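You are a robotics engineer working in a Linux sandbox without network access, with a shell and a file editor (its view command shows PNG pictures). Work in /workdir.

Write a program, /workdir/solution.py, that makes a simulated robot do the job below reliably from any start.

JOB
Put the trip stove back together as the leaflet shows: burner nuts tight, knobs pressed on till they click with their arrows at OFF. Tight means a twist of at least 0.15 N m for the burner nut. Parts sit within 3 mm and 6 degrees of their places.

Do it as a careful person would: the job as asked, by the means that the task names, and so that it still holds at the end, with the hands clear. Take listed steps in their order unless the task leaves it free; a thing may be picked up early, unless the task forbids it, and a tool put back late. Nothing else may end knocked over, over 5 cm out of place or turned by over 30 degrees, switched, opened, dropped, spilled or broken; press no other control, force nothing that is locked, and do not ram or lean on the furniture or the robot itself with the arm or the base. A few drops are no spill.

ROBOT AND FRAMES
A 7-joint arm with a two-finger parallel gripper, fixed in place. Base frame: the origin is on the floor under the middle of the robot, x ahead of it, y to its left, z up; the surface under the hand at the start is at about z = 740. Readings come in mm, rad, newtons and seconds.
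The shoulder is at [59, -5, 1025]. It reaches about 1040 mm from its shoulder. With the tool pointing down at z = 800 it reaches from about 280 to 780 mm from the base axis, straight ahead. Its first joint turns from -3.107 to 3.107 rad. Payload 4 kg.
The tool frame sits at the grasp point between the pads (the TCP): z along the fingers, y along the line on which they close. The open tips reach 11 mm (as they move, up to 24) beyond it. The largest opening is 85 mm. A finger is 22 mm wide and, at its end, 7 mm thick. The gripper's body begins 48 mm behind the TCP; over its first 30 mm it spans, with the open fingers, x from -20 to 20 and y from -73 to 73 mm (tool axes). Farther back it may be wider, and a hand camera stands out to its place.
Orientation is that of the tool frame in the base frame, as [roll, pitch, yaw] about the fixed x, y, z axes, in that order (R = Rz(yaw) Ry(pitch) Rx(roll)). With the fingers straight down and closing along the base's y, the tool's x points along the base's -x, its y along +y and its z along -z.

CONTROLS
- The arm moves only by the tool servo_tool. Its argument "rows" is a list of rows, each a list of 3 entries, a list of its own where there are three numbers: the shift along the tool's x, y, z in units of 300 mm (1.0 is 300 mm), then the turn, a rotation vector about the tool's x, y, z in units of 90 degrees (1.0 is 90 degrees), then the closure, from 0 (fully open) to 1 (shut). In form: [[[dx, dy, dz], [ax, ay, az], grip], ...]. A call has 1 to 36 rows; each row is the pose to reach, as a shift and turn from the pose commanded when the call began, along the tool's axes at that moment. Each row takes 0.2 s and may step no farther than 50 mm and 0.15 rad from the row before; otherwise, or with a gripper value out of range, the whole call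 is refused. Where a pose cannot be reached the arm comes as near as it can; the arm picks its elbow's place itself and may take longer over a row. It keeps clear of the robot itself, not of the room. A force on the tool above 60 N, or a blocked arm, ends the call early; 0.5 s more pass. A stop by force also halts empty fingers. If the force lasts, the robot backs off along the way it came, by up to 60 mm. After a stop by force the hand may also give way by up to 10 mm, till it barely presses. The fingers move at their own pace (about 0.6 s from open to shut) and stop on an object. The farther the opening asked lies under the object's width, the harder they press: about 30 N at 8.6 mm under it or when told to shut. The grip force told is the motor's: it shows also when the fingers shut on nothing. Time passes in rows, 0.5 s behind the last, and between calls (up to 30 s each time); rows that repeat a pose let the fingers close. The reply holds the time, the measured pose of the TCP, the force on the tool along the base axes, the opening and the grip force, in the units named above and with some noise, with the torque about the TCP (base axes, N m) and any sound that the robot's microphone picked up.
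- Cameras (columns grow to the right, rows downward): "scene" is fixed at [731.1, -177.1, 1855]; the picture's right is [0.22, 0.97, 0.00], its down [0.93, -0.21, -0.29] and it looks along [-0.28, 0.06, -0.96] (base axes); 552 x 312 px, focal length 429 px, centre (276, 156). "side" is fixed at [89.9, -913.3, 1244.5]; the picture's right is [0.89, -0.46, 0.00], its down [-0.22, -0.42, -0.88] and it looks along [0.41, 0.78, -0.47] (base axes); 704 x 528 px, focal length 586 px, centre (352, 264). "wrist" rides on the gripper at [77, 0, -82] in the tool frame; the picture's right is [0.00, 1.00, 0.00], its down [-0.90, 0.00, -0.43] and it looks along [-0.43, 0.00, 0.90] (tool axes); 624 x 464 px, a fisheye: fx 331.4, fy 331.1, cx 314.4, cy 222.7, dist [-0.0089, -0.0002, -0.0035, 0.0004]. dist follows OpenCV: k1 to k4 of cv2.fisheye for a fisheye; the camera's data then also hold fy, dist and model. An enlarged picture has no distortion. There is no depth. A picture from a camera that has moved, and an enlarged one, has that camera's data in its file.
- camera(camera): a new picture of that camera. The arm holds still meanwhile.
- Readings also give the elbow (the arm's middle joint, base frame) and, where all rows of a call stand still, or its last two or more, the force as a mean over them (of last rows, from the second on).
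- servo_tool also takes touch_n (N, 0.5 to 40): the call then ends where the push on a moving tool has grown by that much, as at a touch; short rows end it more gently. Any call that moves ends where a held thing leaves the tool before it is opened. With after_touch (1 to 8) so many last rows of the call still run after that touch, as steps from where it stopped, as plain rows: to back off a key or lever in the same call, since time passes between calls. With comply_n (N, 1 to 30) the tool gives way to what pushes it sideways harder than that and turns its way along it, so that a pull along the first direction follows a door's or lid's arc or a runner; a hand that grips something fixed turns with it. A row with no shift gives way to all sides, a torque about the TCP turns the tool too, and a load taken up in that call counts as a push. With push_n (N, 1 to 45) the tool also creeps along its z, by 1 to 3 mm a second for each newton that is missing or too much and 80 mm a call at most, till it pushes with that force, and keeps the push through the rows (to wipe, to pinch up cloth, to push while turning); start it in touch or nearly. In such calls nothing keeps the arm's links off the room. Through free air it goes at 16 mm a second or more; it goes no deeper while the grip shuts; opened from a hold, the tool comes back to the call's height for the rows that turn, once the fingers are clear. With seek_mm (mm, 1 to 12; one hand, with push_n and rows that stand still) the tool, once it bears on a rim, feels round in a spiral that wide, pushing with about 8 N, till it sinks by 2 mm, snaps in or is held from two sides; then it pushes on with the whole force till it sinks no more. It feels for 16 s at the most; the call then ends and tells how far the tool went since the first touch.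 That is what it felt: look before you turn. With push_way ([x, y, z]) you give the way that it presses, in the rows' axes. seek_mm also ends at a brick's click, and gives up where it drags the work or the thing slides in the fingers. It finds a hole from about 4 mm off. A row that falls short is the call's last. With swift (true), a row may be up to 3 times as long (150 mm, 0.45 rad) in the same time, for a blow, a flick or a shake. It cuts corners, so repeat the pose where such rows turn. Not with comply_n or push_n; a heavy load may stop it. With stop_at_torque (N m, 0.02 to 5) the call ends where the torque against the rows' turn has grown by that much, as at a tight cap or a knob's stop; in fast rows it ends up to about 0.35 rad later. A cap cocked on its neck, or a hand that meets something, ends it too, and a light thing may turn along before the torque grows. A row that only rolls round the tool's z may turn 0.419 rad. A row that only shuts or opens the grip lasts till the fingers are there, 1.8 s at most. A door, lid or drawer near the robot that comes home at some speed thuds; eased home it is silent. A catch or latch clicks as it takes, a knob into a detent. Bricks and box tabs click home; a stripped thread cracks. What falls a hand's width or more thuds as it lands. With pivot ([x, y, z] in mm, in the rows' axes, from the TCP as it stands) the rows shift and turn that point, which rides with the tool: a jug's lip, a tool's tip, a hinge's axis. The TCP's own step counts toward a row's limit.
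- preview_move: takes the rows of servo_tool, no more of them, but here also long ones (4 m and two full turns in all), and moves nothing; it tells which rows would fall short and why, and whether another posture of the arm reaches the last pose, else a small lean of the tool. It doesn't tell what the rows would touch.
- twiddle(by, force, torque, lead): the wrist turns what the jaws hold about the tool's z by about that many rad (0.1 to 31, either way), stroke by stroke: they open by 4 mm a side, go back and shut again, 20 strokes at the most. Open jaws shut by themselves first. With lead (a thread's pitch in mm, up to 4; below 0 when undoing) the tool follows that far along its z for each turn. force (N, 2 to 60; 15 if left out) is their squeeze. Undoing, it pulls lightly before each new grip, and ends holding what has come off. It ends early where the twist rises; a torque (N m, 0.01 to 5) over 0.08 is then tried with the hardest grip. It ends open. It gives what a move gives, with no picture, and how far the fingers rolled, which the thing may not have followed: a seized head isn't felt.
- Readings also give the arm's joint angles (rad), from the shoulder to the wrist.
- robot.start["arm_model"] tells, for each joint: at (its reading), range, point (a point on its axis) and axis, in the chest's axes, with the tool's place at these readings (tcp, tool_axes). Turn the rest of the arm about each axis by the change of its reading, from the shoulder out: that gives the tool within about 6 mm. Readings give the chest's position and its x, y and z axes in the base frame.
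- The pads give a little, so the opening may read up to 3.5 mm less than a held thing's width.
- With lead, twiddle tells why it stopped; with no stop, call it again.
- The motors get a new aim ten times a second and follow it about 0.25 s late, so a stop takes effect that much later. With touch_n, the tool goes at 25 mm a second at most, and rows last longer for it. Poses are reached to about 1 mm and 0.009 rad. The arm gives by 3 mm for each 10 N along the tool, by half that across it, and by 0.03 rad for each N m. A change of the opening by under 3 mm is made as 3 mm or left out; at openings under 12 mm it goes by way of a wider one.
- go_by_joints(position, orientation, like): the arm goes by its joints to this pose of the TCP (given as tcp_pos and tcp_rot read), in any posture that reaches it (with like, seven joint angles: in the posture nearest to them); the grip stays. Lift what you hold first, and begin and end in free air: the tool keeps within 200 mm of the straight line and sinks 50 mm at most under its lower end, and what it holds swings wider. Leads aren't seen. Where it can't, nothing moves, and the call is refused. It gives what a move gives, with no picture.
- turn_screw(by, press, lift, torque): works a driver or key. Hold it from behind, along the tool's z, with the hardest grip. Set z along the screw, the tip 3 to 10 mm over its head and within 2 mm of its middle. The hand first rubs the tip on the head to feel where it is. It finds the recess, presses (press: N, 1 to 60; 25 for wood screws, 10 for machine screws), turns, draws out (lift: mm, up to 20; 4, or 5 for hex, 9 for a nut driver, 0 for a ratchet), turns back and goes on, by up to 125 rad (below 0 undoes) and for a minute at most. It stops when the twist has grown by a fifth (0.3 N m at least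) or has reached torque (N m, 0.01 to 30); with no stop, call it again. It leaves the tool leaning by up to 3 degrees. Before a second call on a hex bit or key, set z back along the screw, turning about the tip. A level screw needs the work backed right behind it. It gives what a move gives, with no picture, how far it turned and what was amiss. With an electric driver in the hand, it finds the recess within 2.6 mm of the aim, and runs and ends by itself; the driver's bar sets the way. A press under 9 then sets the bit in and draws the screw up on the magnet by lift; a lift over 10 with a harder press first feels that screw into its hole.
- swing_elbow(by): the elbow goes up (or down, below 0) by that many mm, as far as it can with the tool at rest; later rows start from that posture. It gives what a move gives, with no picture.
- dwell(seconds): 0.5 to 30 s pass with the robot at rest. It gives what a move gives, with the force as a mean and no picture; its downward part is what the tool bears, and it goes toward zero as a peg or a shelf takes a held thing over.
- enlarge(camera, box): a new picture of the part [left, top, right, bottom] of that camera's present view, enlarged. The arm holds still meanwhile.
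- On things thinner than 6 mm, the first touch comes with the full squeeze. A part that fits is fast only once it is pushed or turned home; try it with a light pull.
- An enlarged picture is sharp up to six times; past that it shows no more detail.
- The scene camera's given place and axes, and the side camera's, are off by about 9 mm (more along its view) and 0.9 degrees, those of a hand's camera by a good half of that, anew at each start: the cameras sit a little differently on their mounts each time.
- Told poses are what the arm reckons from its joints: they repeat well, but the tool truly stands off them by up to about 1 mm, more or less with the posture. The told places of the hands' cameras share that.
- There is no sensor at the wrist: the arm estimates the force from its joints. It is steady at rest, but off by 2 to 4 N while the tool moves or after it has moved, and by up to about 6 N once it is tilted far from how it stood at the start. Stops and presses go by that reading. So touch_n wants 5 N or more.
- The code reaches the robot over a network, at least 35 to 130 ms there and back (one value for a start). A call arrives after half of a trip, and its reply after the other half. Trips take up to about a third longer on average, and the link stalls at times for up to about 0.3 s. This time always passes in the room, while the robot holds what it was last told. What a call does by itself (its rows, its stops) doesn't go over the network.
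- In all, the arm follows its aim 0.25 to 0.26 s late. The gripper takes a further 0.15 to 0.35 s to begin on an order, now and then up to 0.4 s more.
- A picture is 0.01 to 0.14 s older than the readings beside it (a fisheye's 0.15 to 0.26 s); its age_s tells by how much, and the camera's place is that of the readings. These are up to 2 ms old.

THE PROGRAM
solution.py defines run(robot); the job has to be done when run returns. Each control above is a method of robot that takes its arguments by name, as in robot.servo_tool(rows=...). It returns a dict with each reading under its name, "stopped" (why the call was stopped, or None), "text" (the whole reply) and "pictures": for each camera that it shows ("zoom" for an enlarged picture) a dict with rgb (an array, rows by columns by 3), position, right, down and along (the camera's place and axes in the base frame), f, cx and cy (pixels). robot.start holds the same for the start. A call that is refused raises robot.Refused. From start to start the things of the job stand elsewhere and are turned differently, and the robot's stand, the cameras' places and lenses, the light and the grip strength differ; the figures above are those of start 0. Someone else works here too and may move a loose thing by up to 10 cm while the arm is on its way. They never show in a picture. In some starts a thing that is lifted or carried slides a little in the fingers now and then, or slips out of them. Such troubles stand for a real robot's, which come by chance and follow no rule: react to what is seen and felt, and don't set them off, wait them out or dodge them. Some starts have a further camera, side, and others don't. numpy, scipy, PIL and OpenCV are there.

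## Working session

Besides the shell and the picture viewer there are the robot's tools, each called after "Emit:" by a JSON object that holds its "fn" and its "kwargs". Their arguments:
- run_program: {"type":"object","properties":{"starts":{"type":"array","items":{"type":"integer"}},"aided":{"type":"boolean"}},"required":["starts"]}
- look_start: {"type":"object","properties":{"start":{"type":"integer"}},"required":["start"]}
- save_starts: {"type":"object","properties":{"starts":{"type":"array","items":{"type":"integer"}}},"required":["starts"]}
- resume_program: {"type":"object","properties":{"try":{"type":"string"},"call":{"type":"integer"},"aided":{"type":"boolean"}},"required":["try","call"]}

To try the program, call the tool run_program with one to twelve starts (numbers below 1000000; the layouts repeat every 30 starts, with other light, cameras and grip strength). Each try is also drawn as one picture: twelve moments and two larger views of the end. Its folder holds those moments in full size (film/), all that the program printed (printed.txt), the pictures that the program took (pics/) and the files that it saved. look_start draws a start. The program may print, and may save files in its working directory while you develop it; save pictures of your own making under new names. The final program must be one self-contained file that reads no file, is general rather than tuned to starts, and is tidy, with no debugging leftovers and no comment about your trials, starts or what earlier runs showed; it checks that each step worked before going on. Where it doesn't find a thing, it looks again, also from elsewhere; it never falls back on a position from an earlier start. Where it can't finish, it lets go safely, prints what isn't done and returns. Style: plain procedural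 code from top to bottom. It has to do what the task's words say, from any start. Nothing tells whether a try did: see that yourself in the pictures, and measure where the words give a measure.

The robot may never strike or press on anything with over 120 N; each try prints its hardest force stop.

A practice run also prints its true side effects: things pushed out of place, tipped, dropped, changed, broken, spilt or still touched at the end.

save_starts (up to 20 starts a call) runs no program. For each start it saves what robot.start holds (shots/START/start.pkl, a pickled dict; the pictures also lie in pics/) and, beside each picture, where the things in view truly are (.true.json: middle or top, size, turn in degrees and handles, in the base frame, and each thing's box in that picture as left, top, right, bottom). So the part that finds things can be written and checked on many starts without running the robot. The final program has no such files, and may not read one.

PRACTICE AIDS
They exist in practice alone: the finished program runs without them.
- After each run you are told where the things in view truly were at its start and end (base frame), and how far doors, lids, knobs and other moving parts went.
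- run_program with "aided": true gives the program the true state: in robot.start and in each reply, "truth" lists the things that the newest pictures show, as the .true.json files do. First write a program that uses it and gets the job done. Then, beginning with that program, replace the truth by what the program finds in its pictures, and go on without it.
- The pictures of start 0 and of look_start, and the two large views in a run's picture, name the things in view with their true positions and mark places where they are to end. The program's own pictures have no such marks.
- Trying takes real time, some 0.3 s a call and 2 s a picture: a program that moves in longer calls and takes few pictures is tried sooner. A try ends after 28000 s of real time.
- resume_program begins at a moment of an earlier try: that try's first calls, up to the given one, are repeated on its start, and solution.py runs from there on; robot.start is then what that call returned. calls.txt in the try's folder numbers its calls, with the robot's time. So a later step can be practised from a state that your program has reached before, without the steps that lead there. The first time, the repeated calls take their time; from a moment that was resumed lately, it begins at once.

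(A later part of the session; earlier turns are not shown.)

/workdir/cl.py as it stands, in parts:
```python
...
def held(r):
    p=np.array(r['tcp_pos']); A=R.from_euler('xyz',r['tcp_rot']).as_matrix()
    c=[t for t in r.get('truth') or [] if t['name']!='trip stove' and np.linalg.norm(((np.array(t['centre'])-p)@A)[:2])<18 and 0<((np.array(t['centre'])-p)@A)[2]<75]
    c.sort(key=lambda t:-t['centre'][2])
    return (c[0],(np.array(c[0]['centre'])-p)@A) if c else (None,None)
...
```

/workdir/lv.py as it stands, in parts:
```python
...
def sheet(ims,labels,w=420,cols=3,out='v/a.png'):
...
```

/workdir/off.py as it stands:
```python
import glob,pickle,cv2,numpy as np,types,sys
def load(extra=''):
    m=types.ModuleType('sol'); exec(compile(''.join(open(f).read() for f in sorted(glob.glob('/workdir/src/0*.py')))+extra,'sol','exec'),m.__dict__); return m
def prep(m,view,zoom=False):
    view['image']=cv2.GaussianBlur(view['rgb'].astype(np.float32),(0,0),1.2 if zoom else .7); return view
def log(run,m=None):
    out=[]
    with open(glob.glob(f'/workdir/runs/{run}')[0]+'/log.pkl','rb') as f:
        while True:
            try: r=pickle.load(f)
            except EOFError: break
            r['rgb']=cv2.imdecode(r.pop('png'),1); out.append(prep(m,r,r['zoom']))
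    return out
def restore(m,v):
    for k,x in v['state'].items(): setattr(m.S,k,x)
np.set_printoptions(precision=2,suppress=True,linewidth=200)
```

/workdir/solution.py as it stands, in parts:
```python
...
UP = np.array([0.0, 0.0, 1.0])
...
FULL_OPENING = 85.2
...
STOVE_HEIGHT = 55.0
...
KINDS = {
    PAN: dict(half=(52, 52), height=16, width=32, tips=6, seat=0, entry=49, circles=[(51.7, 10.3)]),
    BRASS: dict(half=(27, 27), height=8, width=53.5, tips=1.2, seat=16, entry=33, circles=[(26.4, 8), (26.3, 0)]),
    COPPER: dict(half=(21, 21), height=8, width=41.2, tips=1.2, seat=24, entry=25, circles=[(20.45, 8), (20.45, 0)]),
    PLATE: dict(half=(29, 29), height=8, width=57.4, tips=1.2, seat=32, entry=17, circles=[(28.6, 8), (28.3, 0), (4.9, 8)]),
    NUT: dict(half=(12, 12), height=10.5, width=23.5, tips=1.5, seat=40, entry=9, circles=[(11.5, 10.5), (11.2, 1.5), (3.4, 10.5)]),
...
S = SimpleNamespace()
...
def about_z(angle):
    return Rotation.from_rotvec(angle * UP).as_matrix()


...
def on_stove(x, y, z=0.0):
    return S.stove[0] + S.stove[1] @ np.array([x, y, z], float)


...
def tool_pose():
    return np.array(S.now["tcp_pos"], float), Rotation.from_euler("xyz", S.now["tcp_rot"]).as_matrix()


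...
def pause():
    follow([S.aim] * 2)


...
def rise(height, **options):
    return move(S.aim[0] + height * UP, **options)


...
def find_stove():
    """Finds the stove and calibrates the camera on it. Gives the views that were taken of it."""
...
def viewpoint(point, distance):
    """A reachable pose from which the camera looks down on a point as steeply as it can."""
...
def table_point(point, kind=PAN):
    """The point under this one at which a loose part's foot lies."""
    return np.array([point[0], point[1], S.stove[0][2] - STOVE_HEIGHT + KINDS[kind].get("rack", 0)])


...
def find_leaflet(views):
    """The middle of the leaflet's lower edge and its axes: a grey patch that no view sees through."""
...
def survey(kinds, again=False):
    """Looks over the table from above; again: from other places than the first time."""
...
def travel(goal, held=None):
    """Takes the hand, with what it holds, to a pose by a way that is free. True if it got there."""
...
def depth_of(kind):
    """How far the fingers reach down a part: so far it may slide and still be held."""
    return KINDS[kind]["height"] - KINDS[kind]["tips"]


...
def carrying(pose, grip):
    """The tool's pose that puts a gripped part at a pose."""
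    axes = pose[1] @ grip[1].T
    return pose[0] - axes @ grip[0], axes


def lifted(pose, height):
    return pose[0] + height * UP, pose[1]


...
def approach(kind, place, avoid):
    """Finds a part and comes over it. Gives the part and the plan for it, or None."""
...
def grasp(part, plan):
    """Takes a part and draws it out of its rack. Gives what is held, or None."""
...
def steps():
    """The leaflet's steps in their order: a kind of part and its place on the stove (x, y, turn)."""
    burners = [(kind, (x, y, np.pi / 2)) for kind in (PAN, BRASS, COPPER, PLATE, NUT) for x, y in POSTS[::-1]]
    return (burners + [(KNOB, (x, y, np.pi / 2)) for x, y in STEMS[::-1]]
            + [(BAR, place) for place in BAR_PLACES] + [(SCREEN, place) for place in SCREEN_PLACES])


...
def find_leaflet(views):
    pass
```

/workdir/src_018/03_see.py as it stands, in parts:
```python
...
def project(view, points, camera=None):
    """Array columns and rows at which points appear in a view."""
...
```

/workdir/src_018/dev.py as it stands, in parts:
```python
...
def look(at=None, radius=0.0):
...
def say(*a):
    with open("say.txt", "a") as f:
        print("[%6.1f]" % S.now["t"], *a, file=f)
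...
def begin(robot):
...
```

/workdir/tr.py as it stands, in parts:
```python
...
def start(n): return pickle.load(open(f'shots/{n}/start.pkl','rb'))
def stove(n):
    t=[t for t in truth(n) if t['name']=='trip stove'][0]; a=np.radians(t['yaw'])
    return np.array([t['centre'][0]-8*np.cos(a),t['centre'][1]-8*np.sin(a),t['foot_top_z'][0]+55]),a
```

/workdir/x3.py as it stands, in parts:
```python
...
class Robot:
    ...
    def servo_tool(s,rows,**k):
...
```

View /workdir/v/a.png

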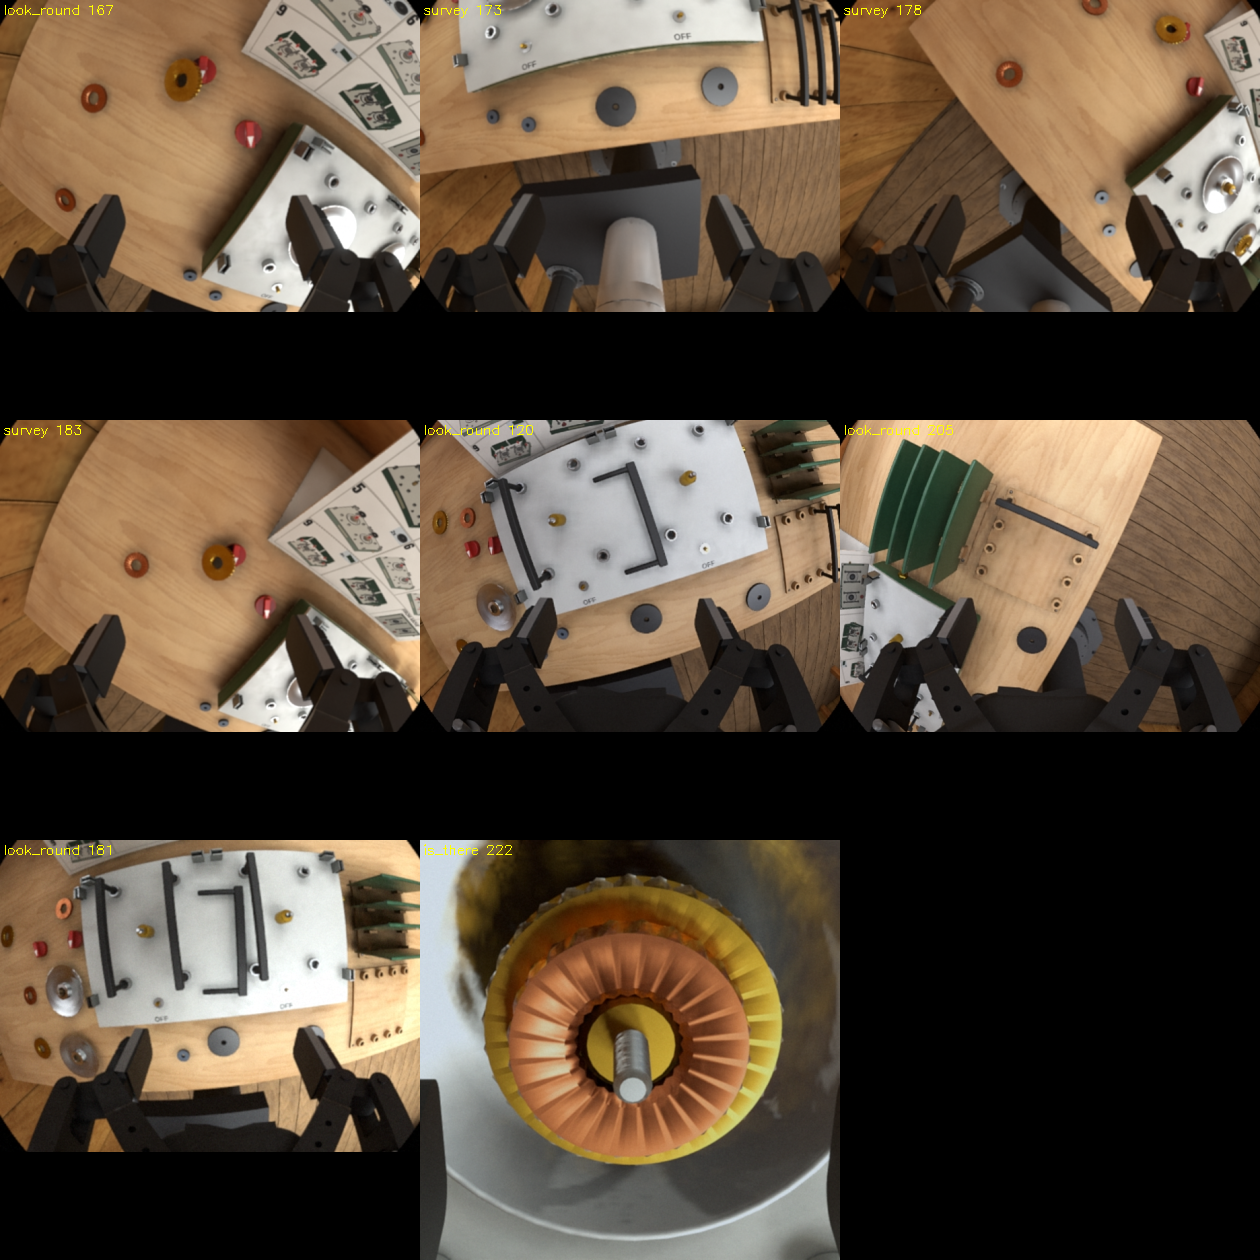

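```bash
cd /workdir
cat > src/t5.py <<'E'
_follow = follow
DROP = []
def follow(poses, **options):
    if DROP and len(poses) > 4:
        k, width = DROP.pop()
        k = min(k, len(poses) - 3)
        batch = poses[:k + 3]
        origin, axes = S.aim
        rows = [[list((p - origin) @ axes / 300), list(Rotation.from_matrix(axes.T @ a).as_rotvec() / (np.pi / 2)),
                 S.closure if i < k else 1 - (width + 9) / FULL_OPENING] for i, (p, a) in enumerate(batch)]
        S.now = S.robot.servo_tool(rows=rows)
        S.closure = rows[-1][2]
        S.aim = batch[-1]
        return False
    return _follow(poses, **options)

def dropped(point):
    for side in (0, -100, 100):
        pose = viewpoint(point, 270)
        travel((pose[0] + side * pose[1][:, 1], pose[1]))
        look()

def run(robot):
    begin(robot)
    rng = np.random.default_rng(int(abs(robot.start["pictures"]["wrist"]["rgb"].astype(int).sum())))
    views = find_stove()
    S.leaflet = (on_stove(0, 140, -STOVE_HEIGHT), S.stove[1]), 330
    find_leaflet(views + survey(list(KINDS)))
    s = steps()
    for n in (0, 1, 2, 4, 6, 7, 8, 9, 10, 11, 3, 5, 16, 12, 13, 19):
        kind, (x, y, turn) = s[n]
        place = on_stove(x, y, KINDS[kind]["seat"]), S.stove[1] @ about_z(turn)
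        if not any(p["kind"] == kind for p in S.loose):
            continue
        found = approach(kind, place, [])
        if found is None:
            continue
        part, plan = found
        S.held = grasp(part, plan)
        if S.held is None:
            continue
        k = int(rng.integers(0, 8) if "rack" in KINDS[kind] else rng.choice([2, 2, 6, 5, 6, 4, 6, 2, 13, 8, 3, 10]))
        DROP.append((k, KINDS[kind]["width"]))
        travel(lifted(carrying(plan[3], S.held["grip"]), KINDS[kind]["entry"] + depth_of(kind) + 8), S.held)
        pause()
        point = tool_pose()[0]
        rise(40)
        S.closure = 0.0
        S.dropped = kind, point, plan[2], k
        say("DROP", kind, k, point, plan[2][0])
        known = [dict(p) for p in S.loose]
        dropped(table_point(point) + 40 * UP)
E
cat src/0*.py src/dev.py src/t5.py > solution.py
```

```text
(no output)
```

Emit:
{"fn": "run_program", "kwargs": {"starts": [0,2,3,5,8,9,10,11,12,14,17,20], "aided": true}}

```text
start 0: the program ran to its end; ended at 419 s after 295 calls; force stops 0; side effects: none; picture: runs/021_start0/film.png
truly, at the start (base frame, mm): trip stove middle [445.0, -108.0, 792.0], turned -91.0 degrees; drip pan middle [270.0, 202.0, 748.0], turned -94.0 degrees; brass flame ring middle [509.0, 430.0, 744.0], turned -61.0 degrees; copper simmer ring middle [329.0, 337.0, 744.0], turned 71.0 degrees; copper simmer ring middle [628.0, 204.0, 744.0], turned -11.0 degrees; black burner plate middle [254.0, -57.0, 744.0], turned -88.0 degrees; brass flame ring middle [289.0, 422.0, 744.0], turned -12.0 degrees; black burner plate middle [256.0, -145.0, 744.0], turned 19.0 degrees; drip pan middle [410.0, 215.0, 748.0], turned -163.0 degrees; iron grate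 bar middle [310.0, -382.0, 779.0], turned -90.0 degrees; iron grate bar middle [310.0, -424.0, 779.0], turned -90.0 degrees; green windscreen middle [471.0, -450.0, 802.0], turned -90.0 degrees; green windscreen middle [425.0, -450.0, 802.0], turned -90.0 degrees; iron grate bar middle [310.0, -466.0, 779.0], turned -90.0 degrees; iron grate bar middle [310.0, -508.0, 779.0], turned -90.0 degrees; green windscreen middle [551.0, -450.0, 802.0], turned -90.0 degrees
truly, at the end (base frame, mm): trip stove middle [445.0, -108.0, 792.0], turned -91.0 degrees; drip pan middle [280.0, 150.0, 748.0], turned -95.0 degrees; brass flame ring middle [508.0, 409.0, 744.0], turned -61.0 degrees; copper simmer ring middle [347.0, 264.0, 744.0], turned 78.0 degrees; copper simmer ring middle [516.0, 204.0, 744.0], turned -15.0 degrees; black burner plate middle [256.0, -58.0, 744.0], turned -88.0 degrees; brass flame ring middle [289.0, 422.0, 744.0], turned -19.0 degrees; black burner plate middle [430.0, -30.0, 799.0], turned 23.0 degrees; drip pan middle [421.0, 163.0, 748.0], turned -168.0 degrees; iron grate bar middle [327.0, -358.0, 751.0], turned 88.0 degrees; iron grate bar middle [370.0, -344.0, 754.0], turned 77.0 degrees; green windscreen middle [406.0, -460.0, 798.0], turned -67.0 degrees; green windscreen middle [414.0, -483.0, 792.0], turned -67.0 degrees; iron grate bar middle [310.0, -468.0, 780.0], turned -90.0 degrees; iron grate bar middle [310.0, -508.0, 779.0], turned -90.0 degrees; green windscreen middle [551.0, -450.0, 802.0], turned -90.0 degrees

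start 2: the program ran to its end; ended at 415 s after 276 calls; force stops 0; side effects: none; picture: runs/021_start2/film.png
truly, at the start (base frame, mm): trip stove middle [444.0, 349.0, 792.0], turned -44.0 degrees; drip pan middle [99.0, 458.0, 748.0], turned -47.0 degrees; brass flame ring middle [48.0, 571.0, 744.0], turned -107.0 degrees; copper simmer ring middle [154.0, 761.0, 744.0], turned 148.0 degrees; copper simmer ring middle [432.0, 722.0, 744.0], turned 157.0 degrees; black burner plate middle [298.0, 202.0, 744.0], turned 28.0 degrees; brass flame ring middle [28.0, 681.0, 744.0], turned 0.0 degrees; black burner plate middle [438.0, 76.0, 744.0], turned 138.0 degrees; drip pan middle [200.0, 540.0, 748.0], turned -37.0 degrees; iron grate bar middle [525.0, 55.0, 779.0], turned -45.0 degrees; iron grate bar middle [554.0, 26.0, 779.0], turned -45.0 degrees; green windscreen middle [687.0, 121.0, 802.0], turned -45.0 degrees; green windscreen middle [654.0, 89.0, 802.0], turned -45.0 degrees; iron grate bar middle [584.0, -4.0, 779.0], turned -45.0 degrees; iron grate bar middle [614.0, -34.0, 779.0], turned -45.0 degrees; green windscreen middle [743.0, 178.0, 802.0], turned -45.0 degrees
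truly, at the end (base frame, mm): trip stove middle [444.0, 349.0, 792.0], turned -44.0 degrees; drip pan middle [315.0, 378.0, 815.0], turned -49.0 degrees; brass flame ring middle [-1.0, 553.0, 744.0], turned -113.0 degrees; copper simmer ring middle [248.0, 667.0, 744.0], turned -137.0 degrees; copper simmer ring middle [432.0, 722.0, 744.0], turned 157.0 degrees; black burner plate middle [413.0, 254.0, 805.0], turned 25.0 degrees; brass flame ring middle [28.0, 681.0, 744.0], turned 0.0 degrees; black burner plate middle [422.0, 154.0, 744.0], turned 138.0 degrees; drip pan middle [238.0, 526.0, 748.0], turned -35.0 degrees; iron grate bar middle [522.0, 58.0, 780.0], turned -45.0 degrees; iron grate bar middle [540.0, 161.0, 800.0], turned -93.0 degrees; green windscreen middle [683.0, 127.0, 802.0], turned -45.0 degrees; green windscreen middle [676.0, 72.0, 781.0], turned -45.0 degrees; iron grate bar middle [584.0, -4.0, 779.0], turned -45.0 degrees; iron grate bar middle [614.0, -34.0, 779.0], turned -45.0 degrees; green windscreen middle [743.0, 178.0, 802.0], turned -45.0 degrees

start 3: the program ran to its end; ended at 399 s after 286 calls; force stops 0; side effects: none; picture: runs/021_start3/film.png
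truly, at the start (base frame, mm): trip stove middle [524.0, -98.0, 792.0], turned -94.0 degrees; drip pan middle [336.0, 218.0, 748.0], turned -85.0 degrees; brass flame ring middle [321.0, 381.0, 744.0], turned -125.0 degrees; copper simmer ring middle [493.0, 436.0, 744.0], turned -141.0 degrees; copper simmer ring middle [640.0, 297.0, 744.0], turned 149.0 degrees; black burner plate middle [322.0, -295.0, 744.0], turned -135.0 degrees; brass flame ring middle [727.0, 208.0, 744.0], turned -161.0 degrees; black burner plate middle [317.0, -143.0, 744.0], turned -96.0 degrees; drip pan middle [473.0, 199.0, 748.0], turned -87.0 degrees; iron grate bar middle [360.0, -382.0, 779.0], turned -90.0 degrees; iron grate bar middle [360.0, -424.0, 779.0], turned -90.0 degrees; green windscreen middle [521.0, -450.0, 802.0], turned -90.0 degrees; green windscreen middle [475.0, -450.0, 802.0], turned -90.0 degrees; iron grate bar middle [360.0, -466.0, 779.0], turned -90.0 degrees; iron grate bar middle [360.0, -508.0, 779.0], turned -90.0 degrees; green windscreen middle [601.0, -450.0, 802.0], turned -90.0 degrees
truly, at the end (base frame, mm): trip stove middle [524.0, -98.0, 792.0], turned -94.0 degrees; drip pan middle [364.0, 159.0, 748.0], turned -82.0 degrees; brass flame ring middle [351.0, 303.0, 744.0], turned -126.0 degrees; copper simmer ring middle [497.0, 375.0, 744.0], turned -135.0 degrees; copper simmer ring middle [616.0, 216.0, 744.0], turned 155.0 degrees; black burner plate middle [320.0, -178.0, 744.0], turned -19.0 degrees; brass flame ring middle [719.0, 197.0, 744.0], turned -168.0 degrees; black burner plate middle [342.0, -145.0, 750.0], turned -131.0 degrees; drip pan middle [474.0, 198.0, 748.0], turned -90.0 degrees; iron grate bar middle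 [360.0, -380.0, 780.0], turned -90.0 degrees; iron grate bar middle [360.0, -421.0, 780.0], turned -90.0 degrees; green windscreen middle [493.0, -448.0, 799.0], turned -90.0 degrees; green windscreen middle [473.0, -463.0, 802.0], turned -90.0 degrees; iron grate bar middle [360.0, -466.0, 779.0], turned -90.0 degrees; iron grate bar middle [360.0, -508.0, 779.0], turned -90.0 degrees; green windscreen middle [601.0, -450.0, 802.0], turned -90.0 degrees

start 5: the program ran to its end; ended at 422 s after 298 calls; force stops 0; side effects: none; picture: runs/021_start5/film.png
truly, at the start (base frame, mm): trip stove middle [464.0, -154.0, 792.0], turned -91.0 degrees; drip pan middle [265.0, 156.0, 748.0], turned -95.0 degrees; brass flame ring middle [277.0, 377.0, 744.0], turned 121.0 degrees; copper simmer ring middle [497.0, 253.0, 744.0], turned -166.0 degrees; copper simmer ring middle [602.0, 257.0, 744.0], turned 61.0 degrees; black burner plate middle [278.0, -326.0, 744.0], turned 85.0 degrees; brass flame ring middle [421.0, 288.0, 744.0], turned 78.0 degrees; black burner plate middle [243.0, -156.0, 744.0], turned 96.0 degrees; drip pan middle [392.0, 162.0, 748.0], turned 92.0 degrees; iron grate bar middle [310.0, -432.0, 779.0], turned -90.0 degrees; iron grate bar middle [310.0, -474.0, 779.0], turned -90.0 degrees; green windscreen middle [471.0, -500.0, 802.0], turned -90.0 degrees; green windscreen middle [425.0, -500.0, 802.0], turned -90.0 degrees; iron grate bar middle [310.0, -516.0, 779.0], turned -90.0 degrees; iron grate bar middle [310.0, -558.0, 779.0], turned -90.0 degrees; green windscreen middle [551.0, -500.0, 802.0], turned -90.0 degrees
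truly, at the end (base frame, mm): trip stove middle [464.0, -154.0, 792.0], turned -91.0 degrees; drip pan middle [288.0, 116.0, 748.0], turned -97.0 degrees; brass flame ring middle [352.0, 148.0, 755.0], turned 121.0 degrees; copper simmer ring middle [492.0, 173.0, 744.0], turned -165.0 degrees; copper simmer ring middle [602.0, 257.0, 744.0], turned 61.0 degrees; black burner plate middle [440.0, -103.0, 806.0], turned 67.0 degrees; brass flame ring middle [420.0, 289.0, 744.0], turned 75.0 degrees; black burner plate middle [363.0, -199.0, 799.0], turned 98.0 degrees; drip pan middle [392.0, 163.0, 748.0], turned 93.0 degrees; iron grate bar middle [328.0, -363.0, 772.0], turned -94.0 degrees; iron grate bar middle [311.0, -384.0, 771.0], turned 81.0 degrees; green windscreen middle [464.0, -475.0, 786.0], turned -90.0 degrees; green windscreen middle [423.0, -511.0, 802.0], turned -90.0 degrees; iron grate bar middle [310.0, -516.0, 779.0], turned -90.0 degrees; iron grate bar middle [310.0, -558.0, 779.0], turned -90.0 degrees; green windscreen middle [551.0, -500.0, 802.0], turned -90.0 degrees

start 8: the program ran to its end; ended at 376 s after 267 calls; force stops 0; side effects: none; picture: runs/021_start8/film.png
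truly, at the start (base frame, mm): trip stove middle [505.0, -106.0, 792.0], turned -94.0 degrees; drip pan middle [306.0, 198.0, 748.0], turned -90.0 degrees; brass flame ring middle [305.0, 341.0, 744.0], turned -117.0 degrees; copper simmer ring middle [626.0, 372.0, 744.0], turned -76.0 degrees; copper simmer ring middle [505.0, 463.0, 744.0], turned -98.0 degrees; black burner plate middle [294.0, -35.0, 744.0], turned -91.0 degrees; brass flame ring middle [478.0, 347.0, 744.0], turned -41.0 degrees; black burner plate middle [277.0, -257.0, 744.0], turned -173.0 degrees; drip pan middle [435.0, 215.0, 748.0], turned -88.0 degrees; iron grate bar middle [360.0, -382.0, 779.0], turned -90.0 degrees; iron grate bar middle [360.0, -424.0, 779.0], turned -90.0 degrees; green windscreen middle [521.0, -450.0, 802.0], turned -90.0 degrees; green windscreen middle [475.0, -450.0, 802.0], turned -90.0 degrees; iron grate bar middle [360.0, -466.0, 779.0], turned -90.0 degrees; iron grate bar middle [360.0, -508.0, 779.0], turned -90.0 degrees; green windscreen middle [601.0, -450.0, 802.0], turned -90.0 degrees
truly, at the end (base frame, mm): trip stove middle [505.0, -105.0, 792.0], turned -94.0 degrees; drip pan middle [335.0, 34.0, 748.0], turned -102.0 degrees; brass flame ring middle [306.0, 342.0, 744.0], turned -115.0 degrees; copper simmer ring middle [626.0, 372.0, 744.0], turned -76.0 degrees; copper simmer ring middle [508.0, 376.0, 744.0], turned -105.0 degrees; black burner plate middle [294.0, -37.0, 744.0], turned -90.0 degrees; brass flame ring middle [502.0, 184.0, 755.0], turned -48.0 degrees; black burner plate middle [277.0, -257.0, 744.0], turned -173.0 degrees; drip pan middle [457.0, 170.0, 748.0], turned -85.0 degrees; iron grate bar middle [401.0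, -339.0, 749.0], turned -90.0 degrees; iron grate bar middle [326.0, -327.0, 757.0], turned -93.0 degrees; green windscreen middle [446.0, -286.0, 814.0], turned 96.0 degrees; green windscreen middle [476.0, -468.0, 802.0], turned -90.0 degrees; iron grate bar middle [360.0, -466.0, 779.0], turned -90.0 degrees; iron grate bar middle [360.0, -508.0, 779.0], turned -90.0 degrees; green windscreen middle [601.0, -450.0, 802.0], turned -90.0 degrees

start 9: the program ran to its end; ended at 392 s after 269 calls; force stops 0; side effects: none; picture: runs/021_start9/film.png
truly, at the start (base frame, mm): trip stove middle [482.0, -91.0, 792.0], turned -93.0 degrees; drip pan middle [271.0, 248.0, 748.0], turned -86.0 degrees; brass flame ring middle [390.0, 324.0, 744.0], turned -14.0 degrees; copper simmer ring middle [490.0, 429.0, 744.0], turned -27.0 degrees; copper simmer ring middle [513.0, 358.0, 744.0], turned -23.0 degrees; black burner plate middle [263.0, -287.0, 744.0], turned 40.0 degrees; brass flame ring middle [392.0, 408.0, 744.0], turned -23.0 degrees; black burner plate middle [250.0, -116.0, 744.0], turned -15.0 degrees; drip pan middle [413.0, 218.0, 748.0], turned -90.0 degrees; iron grate bar middle [310.0, -382.0, 779.0], turned -90.0 degrees; iron grate bar middle [310.0, -424.0, 779.0], turned -90.0 degrees; green windscreen middle [471.0, -450.0, 802.0], turned -90.0 degrees; green windscreen middle [425.0, -450.0, 802.0], turned -90.0 degrees; iron grate bar middle [310.0, -466.0, 779.0], turned -90.0 degrees; iron grate bar middle [310.0, -508.0, 779.0], turned -90.0 degrees; green windscreen middle [551.0, -450.0, 802.0], turned -90.0 degrees
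truly, at the end (base frame, mm): trip stove middle [482.0, -91.0, 792.0], turned -93.0 degrees; drip pan middle [305.0, 151.0, 754.0], turned -102.0 degrees; brass flame ring middle [445.0, 96.0, 799.0], turned -1.0 degrees; copper simmer ring middle [490.0, 429.0, 744.0], turned -27.0 degrees; copper simmer ring middle [501.0, 11.0, 799.0], turned -23.0 degrees; black burner plate middle [263.0, -286.0, 744.0], turned 41.0 degrees; brass flame ring middle [437.0, 248.0, 751.0], turned -17.0 degrees; black burner plate middle [284.0, -122.0, 744.0], turned -15.0 degrees; drip pan middle [432.0, 183.0, 748.0], turned -89.0 degrees; iron grate bar middle [294.0, -305.0, 745.0], turned -102.0 degrees; iron grate bar middle [389.0, -379.0, 753.0], turned -44.0 degrees; green windscreen middle [467.0, -448.0, 800.0], turned -83.0 degrees; green windscreen middle [406.0, -631.0, 742.0], turned -92.0 degrees; iron grate bar middle [310.0, -466.0, 779.0], turned -90.0 degrees; iron grate bar middle [310.0, -505.0, 780.0], turned -90.0 degrees; green windscreen middle [551.0, -450.0, 802.0], turned -90.0 degrees

start 10: the program ran to its end; ended at 411 s after 299 calls; force stops 0; side effects: none; picture: runs/021_start10/film.png
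truly, at the start (base frame, mm): trip stove middle [354.0, 446.0, 792.0], turned -44.0 degrees; drip pan middle [1.0, 508.0, 748.0], turned -43.0 degrees; brass flame ring middle [-136.0, 658.0, 744.0], turned 97.0 degrees; copper simmer ring middle [32.0, 689.0, 744.0], turned -138.0 degrees; copper simmer ring middle [237.0, 740.0, 744.0], turned 27.0 degrees; black burner plate middle [219.0, 282.0, 744.0], turned -155.0 degrees; brass flame ring middle [-27.0, 643.0, 744.0], turned -45.0 degrees; black burner plate middle [287.0, 209.0, 744.0], turned -5.0 degrees; drip pan middle [99.0, 624.0, 748.0], turned -42.0 degrees; iron grate bar middle [454.0, 126.0, 779.0], turned -45.0 degrees; iron grate bar middle [484.0, 96.0, 779.0], turned -45.0 degrees; green windscreen middle [616.0, 192.0, 802.0], turned -45.0 degrees; green windscreen middle [583.0, 159.0, 802.0], turned -45.0 degrees; iron grate bar middle [513.0, 67.0, 779.0], turned -45.0 degrees; iron grate bar middle [543.0, 37.0, 779.0], turned -45.0 degrees; green windscreen middle [672.0, 248.0, 802.0], turned -45.0 degrees
truly, at the end (base frame, mm): trip stove middle [354.0, 446.0, 792.0], turned -44.0 degrees; drip pan middle [2.0, 507.0, 748.0], turned -43.0 degrees; brass flame ring middle [-18.0, 618.0, 744.0], turned 90.0 degrees; copper simmer ring middle [146.0, 610.0, 751.0], turned -160.0 degrees; copper simmer ring middle [240.0, 740.0, 744.0], turned 16.0 degrees; black burner plate middle [220.0, 282.0, 744.0], turned -161.0 degrees; brass flame ring middle [35.0, 608.0, 751.0], turned -46.0 degrees; black burner plate middle [361.0, 304.0, 807.0], turned -5.0 degrees; drip pan middle [91.0, 576.0, 748.0], turned -32.0 degrees; iron grate bar middle [449.0, 131.0, 779.0], turned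 -51.0 degrees; iron grate bar middle [486.0, 94.0, 780.0], turned -45.0 degrees; green windscreen middle [583.0, 158.0, 793.0], turned -45.0 degrees; green windscreen middle [634.0, -23.0, 746.0], turned 95.0 degrees; iron grate bar middle [513.0, 67.0, 779.0], turned -45.0 degrees; iron grate bar middle [543.0, 37.0, 779.0], turned -45.0 degrees; green windscreen middle [672.0, 248.0, 802.0], turned -45.0 degrees

start 11: the program ran to its end; ended at 427 s after 303 calls; force stops 0; side effects: none; picture: runs/021_start11/film.png
truly, at the start (base frame, mm): trip stove middle [492.0, -147.0, 792.0], turned -87.0 degrees; drip pan middle [321.0, 185.0, 748.0], turned -72.0 degrees; brass flame ring middle [395.0, 349.0, 744.0], turned -120.0 degrees; copper simmer ring middle [605.0, 359.0, 744.0], turned -123.0 degrees; copper simmer ring middle [300.0, 378.0, 744.0], turned -48.0 degrees; black burner plate middle [306.0, -133.0, 744.0], turned -92.0 degrees; brass flame ring middle [477.0, 253.0, 744.0], turned 7.0 degrees; black burner plate middle [281.0, -355.0, 744.0], turned 171.0 degrees; drip pan middle [466.0, 155.0, 748.0], turned -90.0 degrees; iron grate bar middle [360.0, -432.0, 779.0], turned -90.0 degrees; iron grate bar middle [360.0, -474.0, 779.0], turned -90.0 degrees; green windscreen middle [521.0, -500.0, 802.0], turned -90.0 degrees; green windscreen middle [475.0, -500.0, 802.0], turned -90.0 degrees; iron grate bar middle [360.0, -516.0, 779.0], turned -90.0 degrees; iron grate bar middle [360.0, -558.0, 779.0], turned -90.0 degrees; green windscreen middle [601.0, -500.0, 802.0], turned -90.0 degrees
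truly, at the end (base frame, mm): trip stove middle [492.0, -147.0, 792.0], turned -87.0 degrees; drip pan middle [337.0, 153.0, 748.0], turned -71.0 degrees; brass flame ring middle [411.0, 269.0, 744.0], turned -120.0 degrees; copper simmer ring middle [601.0, 336.0, 744.0], turned -126.0 degrees; copper simmer ring middle [329.0, 292.0, 744.0], turned -42.0 degrees; black burner plate middle [389.0, -173.0, 799.0], turned -93.0 degrees; brass flame ring middle [477.0, 252.0, 744.0], turned 8.0 degrees; black burner plate middle [281.0, -355.0, 744.0], turned 169.0 degrees; drip pan middle [466.0, 155.0, 748.0], turned -91.0 degrees; iron grate bar middle [371.0, -391.0, 753.0], turned -13.0 degrees; iron grate bar middle [363.0, -425.0, 767.0], turned 87.0 degrees; green windscreen middle [518.0, -508.0, 802.0], turned -90.0 degrees; green windscreen middle [459.0, -618.0, 782.0], turned -86.0 degrees; iron grate bar middle [360.0, -516.0, 779.0], turned -90.0 degrees; iron grate bar middle [360.0, -555.0, 780.0], turned -90.0 degrees; green windscreen middle [601.0, -500.0, 802.0], turned -90.0 degrees

start 12: the program ran to its end; ended at 419 s after 289 calls; force stops 0; side effects: none; picture: runs/021_start12/film.png
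truly, at the start (base frame, mm): trip stove middle [517.0, 286.0, 792.0], turned -40.0 degrees; drip pan middle [154.0, 361.0, 748.0], turned -45.0 degrees; brass flame ring middle [111.0, 623.0, 744.0], turned 57.0 degrees; copper simmer ring middle [-5.0, 508.0, 744.0], turned 92.0 degrees; copper simmer ring middle [432.0, 675.0, 744.0], turned -69.0 degrees; black burner plate middle [445.0, 64.0, 744.0], turned 36.0 degrees; brass flame ring middle [88.0, 468.0, 744.0], turned 44.0 degrees; black burner plate middle [500.0, -18.0, 744.0], turned -7.0 degrees; drip pan middle [241.0, 476.0, 748.0], turned 20.0 degrees; iron grate bar middle [595.0, -16.0, 779.0], turned -45.0 degrees; iron grate bar middle [625.0, -45.0, 779.0], turned -45.0 degrees; green windscreen middle [757.0, 50.0, 802.0], turned -45.0 degrees; green windscreen middle [725.0, 18.0, 802.0], turned -45.0 degrees; iron grate bar middle [655.0, -75.0, 779.0], turned -45.0 degrees; iron grate bar middle [684.0, -105.0, 779.0], turned -45.0 degrees; green windscreen middle [814.0, 107.0, 802.0], turned -45.0 degrees
truly, at the end (base frame, mm): trip stove middle [517.0, 286.0, 792.0], turned -40.0 degrees; drip pan middle [155.0, 360.0, 748.0], turned -46.0 degrees; brass flame ring middle [163.0, 581.0, 744.0], turned 61.0 degrees; copper simmer ring middle [71.0, 474.0, 752.0], turned 96.0 degrees; copper simmer ring middle [497.0, 581.0, 744.0], turned -14.0 degrees; black burner plate middle [593.0, 241.0, 830.0], turned 35.0 degrees; brass flame ring middle [87.0, 467.0, 744.0], turned 42.0 degrees; black burner plate middle [501.0, -18.0, 744.0], turned -6.0 degrees; drip pan middle [298.0, 452.0, 748.0], turned 22.0 degrees; iron grate bar middle [593.0, -13.0, 780.0], turned -45.0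 degrees; iron grate bar middle [611.0, -83.0, 763.0], turned 41.0 degrees; green windscreen middle [758.0, 51.0, 802.0], turned -45.0 degrees; green windscreen middle [743.0, 33.0, 811.0], turned -45.0 degrees; iron grate bar middle [655.0, -75.0, 779.0], turned -45.0 degrees; iron grate bar middle [684.0, -105.0, 779.0], turned -45.0 degrees; green windscreen middle [814.0, 107.0, 802.0], turned -45.0 degrees

start 14: the program ran to its end; ended at 429 s after 294 calls; force stops 0; side effects: none; picture: runs/021_start14/film.png
truly, at the start (base frame, mm): trip stove middle [546.0, -162.0, 792.0], turned -90.0 degrees; drip pan middle [353.0, 144.0, 748.0], turned 145.0 degrees; brass flame ring middle [545.0, 278.0, 744.0], turned 166.0 degrees; copper simmer ring middle [308.0, 323.0, 744.0], turned 154.0 degrees; copper simmer ring middle [322.0, 399.0, 744.0], turned 19.0 degrees; black burner plate middle [333.0, -119.0, 744.0], turned -118.0 degrees; brass flame ring middle [461.0, 341.0, 744.0], turned 5.0 degrees; black burner plate middle [311.0, -258.0, 744.0], turned 113.0 degrees; drip pan middle [710.0, 207.0, 748.0], turned -10.0 degrees; iron grate bar middle [360.0, -432.0, 779.0], turned -90.0 degrees; iron grate bar middle [360.0, -474.0, 779.0], turned -90.0 degrees; green windscreen middle [521.0, -500.0, 802.0], turned -90.0 degrees; green windscreen middle [475.0, -500.0, 802.0], turned -90.0 degrees; iron grate bar middle [360.0, -516.0, 779.0], turned -90.0 degrees; iron grate bar middle [360.0, -558.0, 779.0], turned -90.0 degrees; green windscreen middle [601.0, -500.0, 802.0], turned -90.0 degrees
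truly, at the end (base frame, mm): trip stove middle [546.0, -162.0, 792.0], turned -90.0 degrees; drip pan middle [361.0, 125.0, 748.0], turned 142.0 degrees; brass flame ring middle [546.0, 243.0, 744.0], turned 160.0 degrees; copper simmer ring middle [332.0, 269.0, 744.0], turned 157.0 degrees; copper simmer ring middle [351.0, 346.0, 744.0], turned 13.0 degrees; black burner plate middle [334.0, -119.0, 744.0], turned -119.0 degrees; brass flame ring middle [469.0, 295.0, 744.0], turned 8.0 degrees; black burner plate middle [311.0, -258.0, 744.0], turned 112.0 degrees; drip pan middle [575.0, 7.0, 803.0], turned 2.0 degrees; iron grate bar middle [378.0, -321.0, 777.0], turned -165.0 degrees; iron grate bar middle [391.0, -377.0, 771.0], turned 87.0 degrees; green windscreen middle [519.0, -427.0, 850.0], turned -43.0 degrees; green windscreen middle [473.0, -481.0, 802.0], turned -90.0 degrees; iron grate bar middle [360.0, -516.0, 779.0], turned -90.0 degrees; iron grate bar middle [360.0, -558.0, 779.0], turned -90.0 degrees; green windscreen middle [601.0, -500.0, 802.0], turned -90.0 degrees

start 17: the program ran to its end; ended at 432 s after 295 calls; force stops 0; side effects: none; picture: runs/021_start17/film.png
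truly, at the start (base frame, mm): trip stove middle [541.0, -121.0, 792.0], turned -88.0 degrees; drip pan middle [357.0, 186.0, 748.0], turned -156.0 degrees; brass flame ring middle [414.0, 312.0, 744.0], turned 178.0 degrees; copper simmer ring middle [680.0, 309.0, 744.0], turned -6.0 degrees; copper simmer ring middle [350.0, 396.0, 744.0], turned 9.0 degrees; black burner plate middle [349.0, -158.0, 744.0], turned 34.0 degrees; brass flame ring middle [442.0, 441.0, 744.0], turned 142.0 degrees; black burner plate middle [344.0, -301.0, 744.0], turned 163.0 degrees; drip pan middle [523.0, 290.0, 748.0], turned 166.0 degrees; iron grate bar middle [410.0, -382.0, 779.0], turned -90.0 degrees; iron grate bar middle [410.0, -424.0, 779.0], turned -90.0 degrees; green windscreen middle [571.0, -450.0, 802.0], turned -90.0 degrees; green windscreen middle [525.0, -450.0, 802.0], turned -90.0 degrees; iron grate bar middle [410.0, -466.0, 779.0], turned -90.0 degrees; iron grate bar middle [410.0, -508.0, 779.0], turned -90.0 degrees; green windscreen middle [651.0, -450.0, 802.0], turned -90.0 degrees
truly, at the end (base frame, mm): trip stove middle [541.0, -121.0, 792.0], turned -88.0 degrees; drip pan middle [358.0, 184.0, 748.0], turned -159.0 degrees; brass flame ring middle [414.0, 312.0, 744.0], turned 176.0 degrees; copper simmer ring middle [669.0, 277.0, 744.0], turned -11.0 degrees; copper simmer ring middle [350.0, 395.0, 744.0], turned 13.0 degrees; black burner plate middle [349.0, -159.0, 744.0], turned 29.0 degrees; brass flame ring middle [468.0, 320.0, 744.0], turned 136.0 degrees; black burner plate middle [385.0, -234.0, 744.0], turned 166.0 degrees; drip pan middle [554.0, -18.0, 803.0], turned 153.0 degrees; iron grate bar middle [411.0,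 -382.0, 779.0], turned -90.0 degrees; iron grate bar middle [410.0, -427.0, 780.0], turned -90.0 degrees; green windscreen middle [557.0, -418.0, 794.0], turned -111.0 degrees; green windscreen middle [504.0, -422.0, 812.0], turned -96.0 degrees; iron grate bar middle [410.0, -466.0, 779.0], turned -90.0 degrees; iron grate bar middle [409.0, -508.0, 779.0], turned -90.0 degrees; green windscreen middle [651.0, -450.0, 802.0], turned -90.0 degrees

start 20: the program ran to its end; ended at 404 s after 296 calls; force stops 0; side effects: none; picture: runs/021_start20/film.png
truly, at the start (base frame, mm): trip stove middle [524.0, -114.0, 792.0], turned -86.0 degrees; drip pan middle [303.0, 206.0, 748.0], turned -177.0 degrees; brass flame ring middle [293.0, 394.0, 744.0], turned -33.0 degrees; copper simmer ring middle [339.0, 312.0, 744.0], turned 71.0 degrees; copper simmer ring middle [614.0, 332.0, 744.0], turned 111.0 degrees; black burner plate middle [307.0, -151.0, 744.0], turned -102.0 degrees; brass flame ring middle [508.0, 311.0, 744.0], turned 90.0 degrees; black burner plate middle [289.0, -237.0, 744.0], turned 71.0 degrees; drip pan middle [475.0, 203.0, 748.0], turned -102.0 degrees; iron grate bar middle [360.0, -382.0, 779.0], turned -90.0 degrees; iron grate bar middle [360.0, -424.0, 779.0], turned -90.0 degrees; green windscreen middle [521.0, -450.0, 802.0], turned -90.0 degrees; green windscreen middle [475.0, -450.0, 802.0], turned -90.0 degrees; iron grate bar middle [360.0, -466.0, 779.0], turned -90.0 degrees; iron grate bar middle [360.0, -508.0, 779.0], turned -90.0 degrees; green windscreen middle [601.0, -450.0, 802.0], turned -90.0 degrees
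truly, at the end (base frame, mm): trip stove middle [524.0, -114.0, 792.0], turned -86.0 degrees; drip pan middle [340.0, 137.0, 748.0], turned -174.0 degrees; brass flame ring middle [317.0, 322.0, 750.0], turned -41.0 degrees; copper simmer ring middle [339.0, 308.0, 744.0], turned 73.0 degrees; copper simmer ring middle [614.0, 332.0, 744.0], turned 111.0 degrees; black burner plate middle [304.0, -150.0, 744.0], turned -102.0 degrees; brass flame ring middle [510.0, 266.0, 744.0], turned 86.0 degrees; black burner plate middle [289.0, -237.0, 744.0], turned 72.0 degrees; drip pan middle [506.0, 79.0, 803.0], turned -101.0 degrees; iron grate bar middle [355.0, -331.0, 776.0], turned -162.0 degrees; iron grate bar middle [458.0, -340.0, 787.0], turned -81.0 degrees; green windscreen middle [523.0, -438.0, 802.0], turned -90.0 degrees; green windscreen middle [467.0, -413.0, 785.0], turned -91.0 degrees; iron grate bar middle [359.0, -466.0, 780.0], turned -90.0 degrees; iron grate bar middle [359.0, -508.0, 779.0], turned -90.0 degrees; green windscreen middle [601.0, -450.0, 802.0], turned -90.0 degrees
```

```bash
cd /workdir && cat > drops.py <<'E'
import off,glob,os,pickle,numpy as np,cv2
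M=off.load()
NAME={M.PAN:'pan',M.BRASS:'brass',M.COPPER:'copper',M.PLATE:'plate',M.BAR:'bar',M.SCREEN:'screen'}
def build():
    out=[]
    for run in sorted(glob.glob('runs/021_*')):
        L=off.log(os.path.basename(run))
        idx=[i for i,v in enumerate(L) if v['tag']=='dropped']
        for n in range(0,len(idx),3):
            V=[L[i] for i in idx[n:n+3]]
            kind,point,origin,k=V[0]['state']['dropped']
            before=L[idx[n]-1]['truth']; t=None
            if kind in NAME:
                seen={tuple(x['centre']):x for v in V+L[idx[n]+3:idx[n]+4] for x in v['truth'] if NAME[kind] in x['name']}
                others=[x for v in L[:idx[n]] for x in v['truth'] if NAME[kind] in x['name'] and np.linalg.norm(np.array(x['centre'][:2])-origin[0][:2])>12]
                c=[x for x in seen.values() if not any(np.linalg.norm(np.array(x['centre'])-o['centre'])<4 for o in others)]
                t=min(c,key=lambda x:np.linalg.norm(np.array(x['centre'][:2])-point[:2])) if c else None
            for v in V: v.pop('image')
            out.append(dict(run=os.path.basename(run)[9:],kind=kind,point=point,origin=origin,k=k,views=V,truth=t))
    pickle.dump(out,open('drops.pkl','wb'))
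def load():
    D=pickle.load(open('/workdir/drops.pkl','rb'))
    for d in D:
        for v in d['views']: off.prep(None,v)
    return D
if __name__=='__main__':
    build(); D=load()
    print(D[0]['truth'])
    for kind in NAME:
        print(kind,' '.join('%s/%d'%((d['truth']['tilt'],d['truth']['centre'][2]-740) if d['truth'] else ('?',0)) for d in D if d['kind']==kind))
E
python3 drops.py; cat > x25.py <<'E'
import drops,off,lv,sys,numpy as np,cv2
M=drops.M; D=drops.load(); ims=[];labs=[]
for i,d in enumerate(D):
    if any(a in d['kind'] for a in sys.argv[1:]):
        v=d['views'][0]; off.restore(M,v)
        big='rack' in M.KINDS[d['kind']]
        c=np.array(d['truth']['centre'],float) if d['truth'] else M.table_point(d['point'])
        u=M.project(v,c); h=125 if big else 95
        ims.append(cv2.getRectSubPix(v['rgb'],(2*h,2*h),tuple(map(float,u)))); labs.append('%d k%d %s'%(i,d['k'],d['truth']['tilt'] if d['truth'] else ''))
lv.sheet(ims,labs,w=200 if len(ims)<=24 else 150,cols=6 if len(ims)<=24 else 8)
E
python3 x25.py bar; cp v/a.png v/b.png; python3 x25.py screen
```

```text
{'name': 'drip pan', 'centre': [282.0, 156.0, 748.0], 'size': [104.0, 104.0, 16.0], 'yaw': -95.0, 'tilt': 0, 'foot_top_z': [740.0, 756.0]}
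drip pan 0/8 0/8 0/8 0/8 0/8 0/8 0/8 0/8 0/63 0/8 0/63 10/75 0/8 0/8 0/63 0/8 0/8 0/8 0/8 0/8 0/8 8/14 0/8
brass ring 0/4 0/4 17/11 0/4 0/4 0/4 0/4 0/4 0/4 0/4 0/4 0/4 15/11 0/4 0/4 0/4 0/15 0/4 0/4 0/15 0/59 16/11
copper ring 0/4 0/4 161/11 0/4 0/4 0/4 0/12 180/4 0/4 0/4 0/4 0/4 180/4 180/4 0/4 0/4 0/4 0/4 0/4 0/4 0/4 0/59
burner plate 0/4 0/59 17/67 0/4 0/59 0/4 0/90 0/4 0/4 0/4 0/4 0/4 13/65 0/4 0/4 0/4 15/66 168/10 0/59 14/66 0/4 0/4
grate bar 106/13 102/14 0/39 7/40 98/14 100/27 0/39 87/23 87/37 180/31 0/39 8/40 8/40 90/60 95/46 90/36 6/40 8/40 10/32 180/31 80/9 90/13 90/5 90/13
windscreen 26/57 34/58 91/6 61/53 89/42 1/62 25/71 5/62 53/110 10/75 33/54 30/75 5/62 49/44 5/62 5/62 19/59 5/62 46/46 5/62 1/62 89/41 42/60
```

View /workdir/v/b.png

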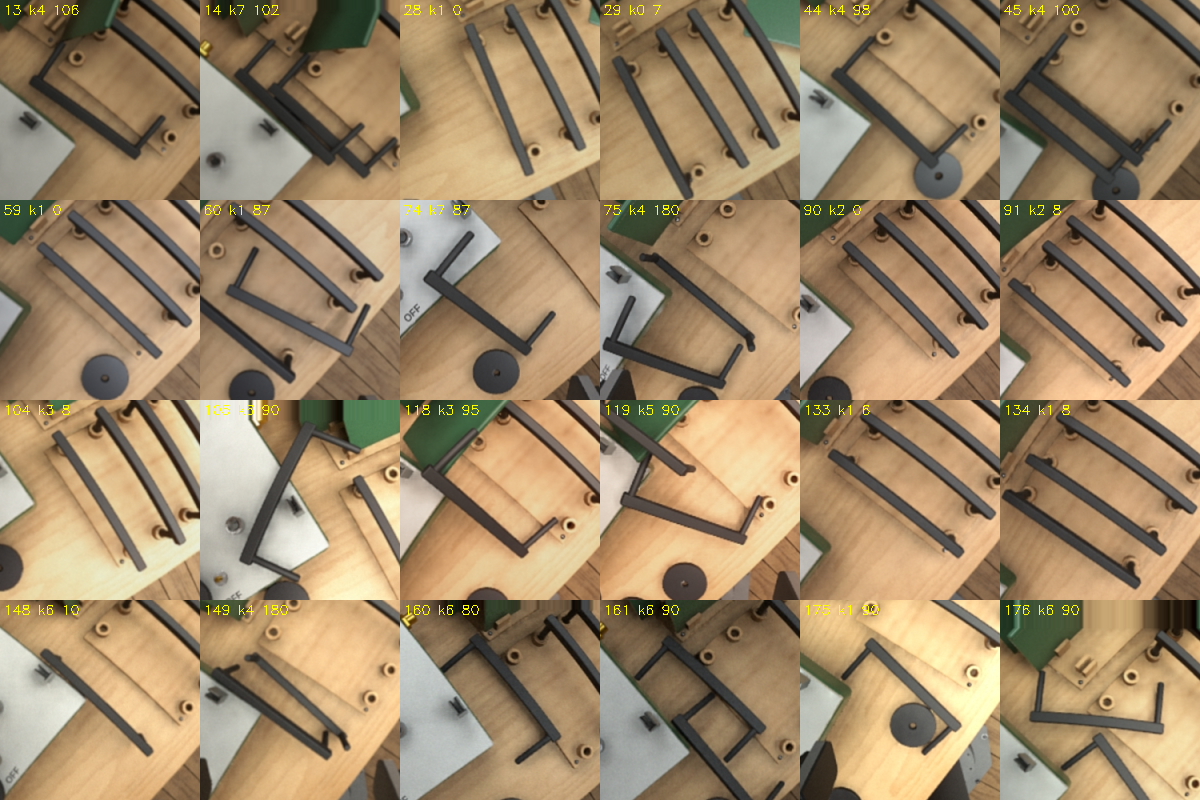

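View /workdir/v/a.png

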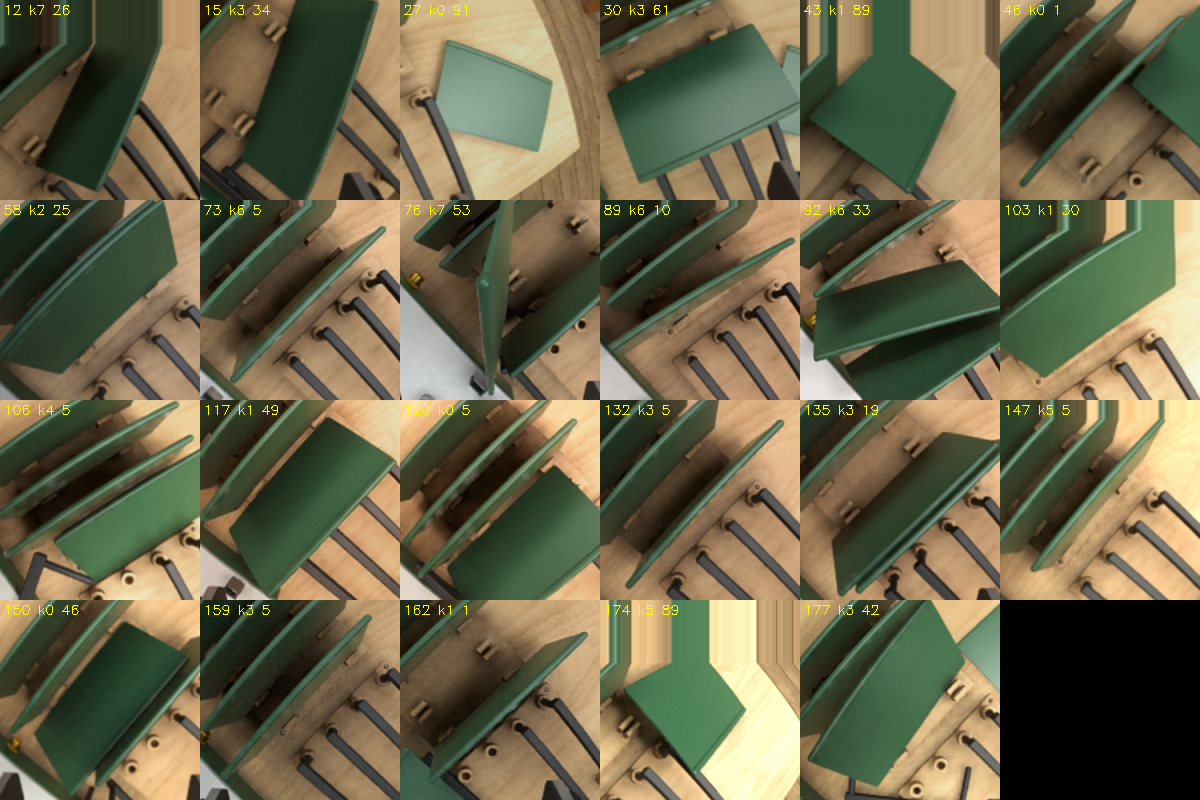

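```bash
cd /workdir && python3 x25.py knob nut
```

```text
(no output)
```

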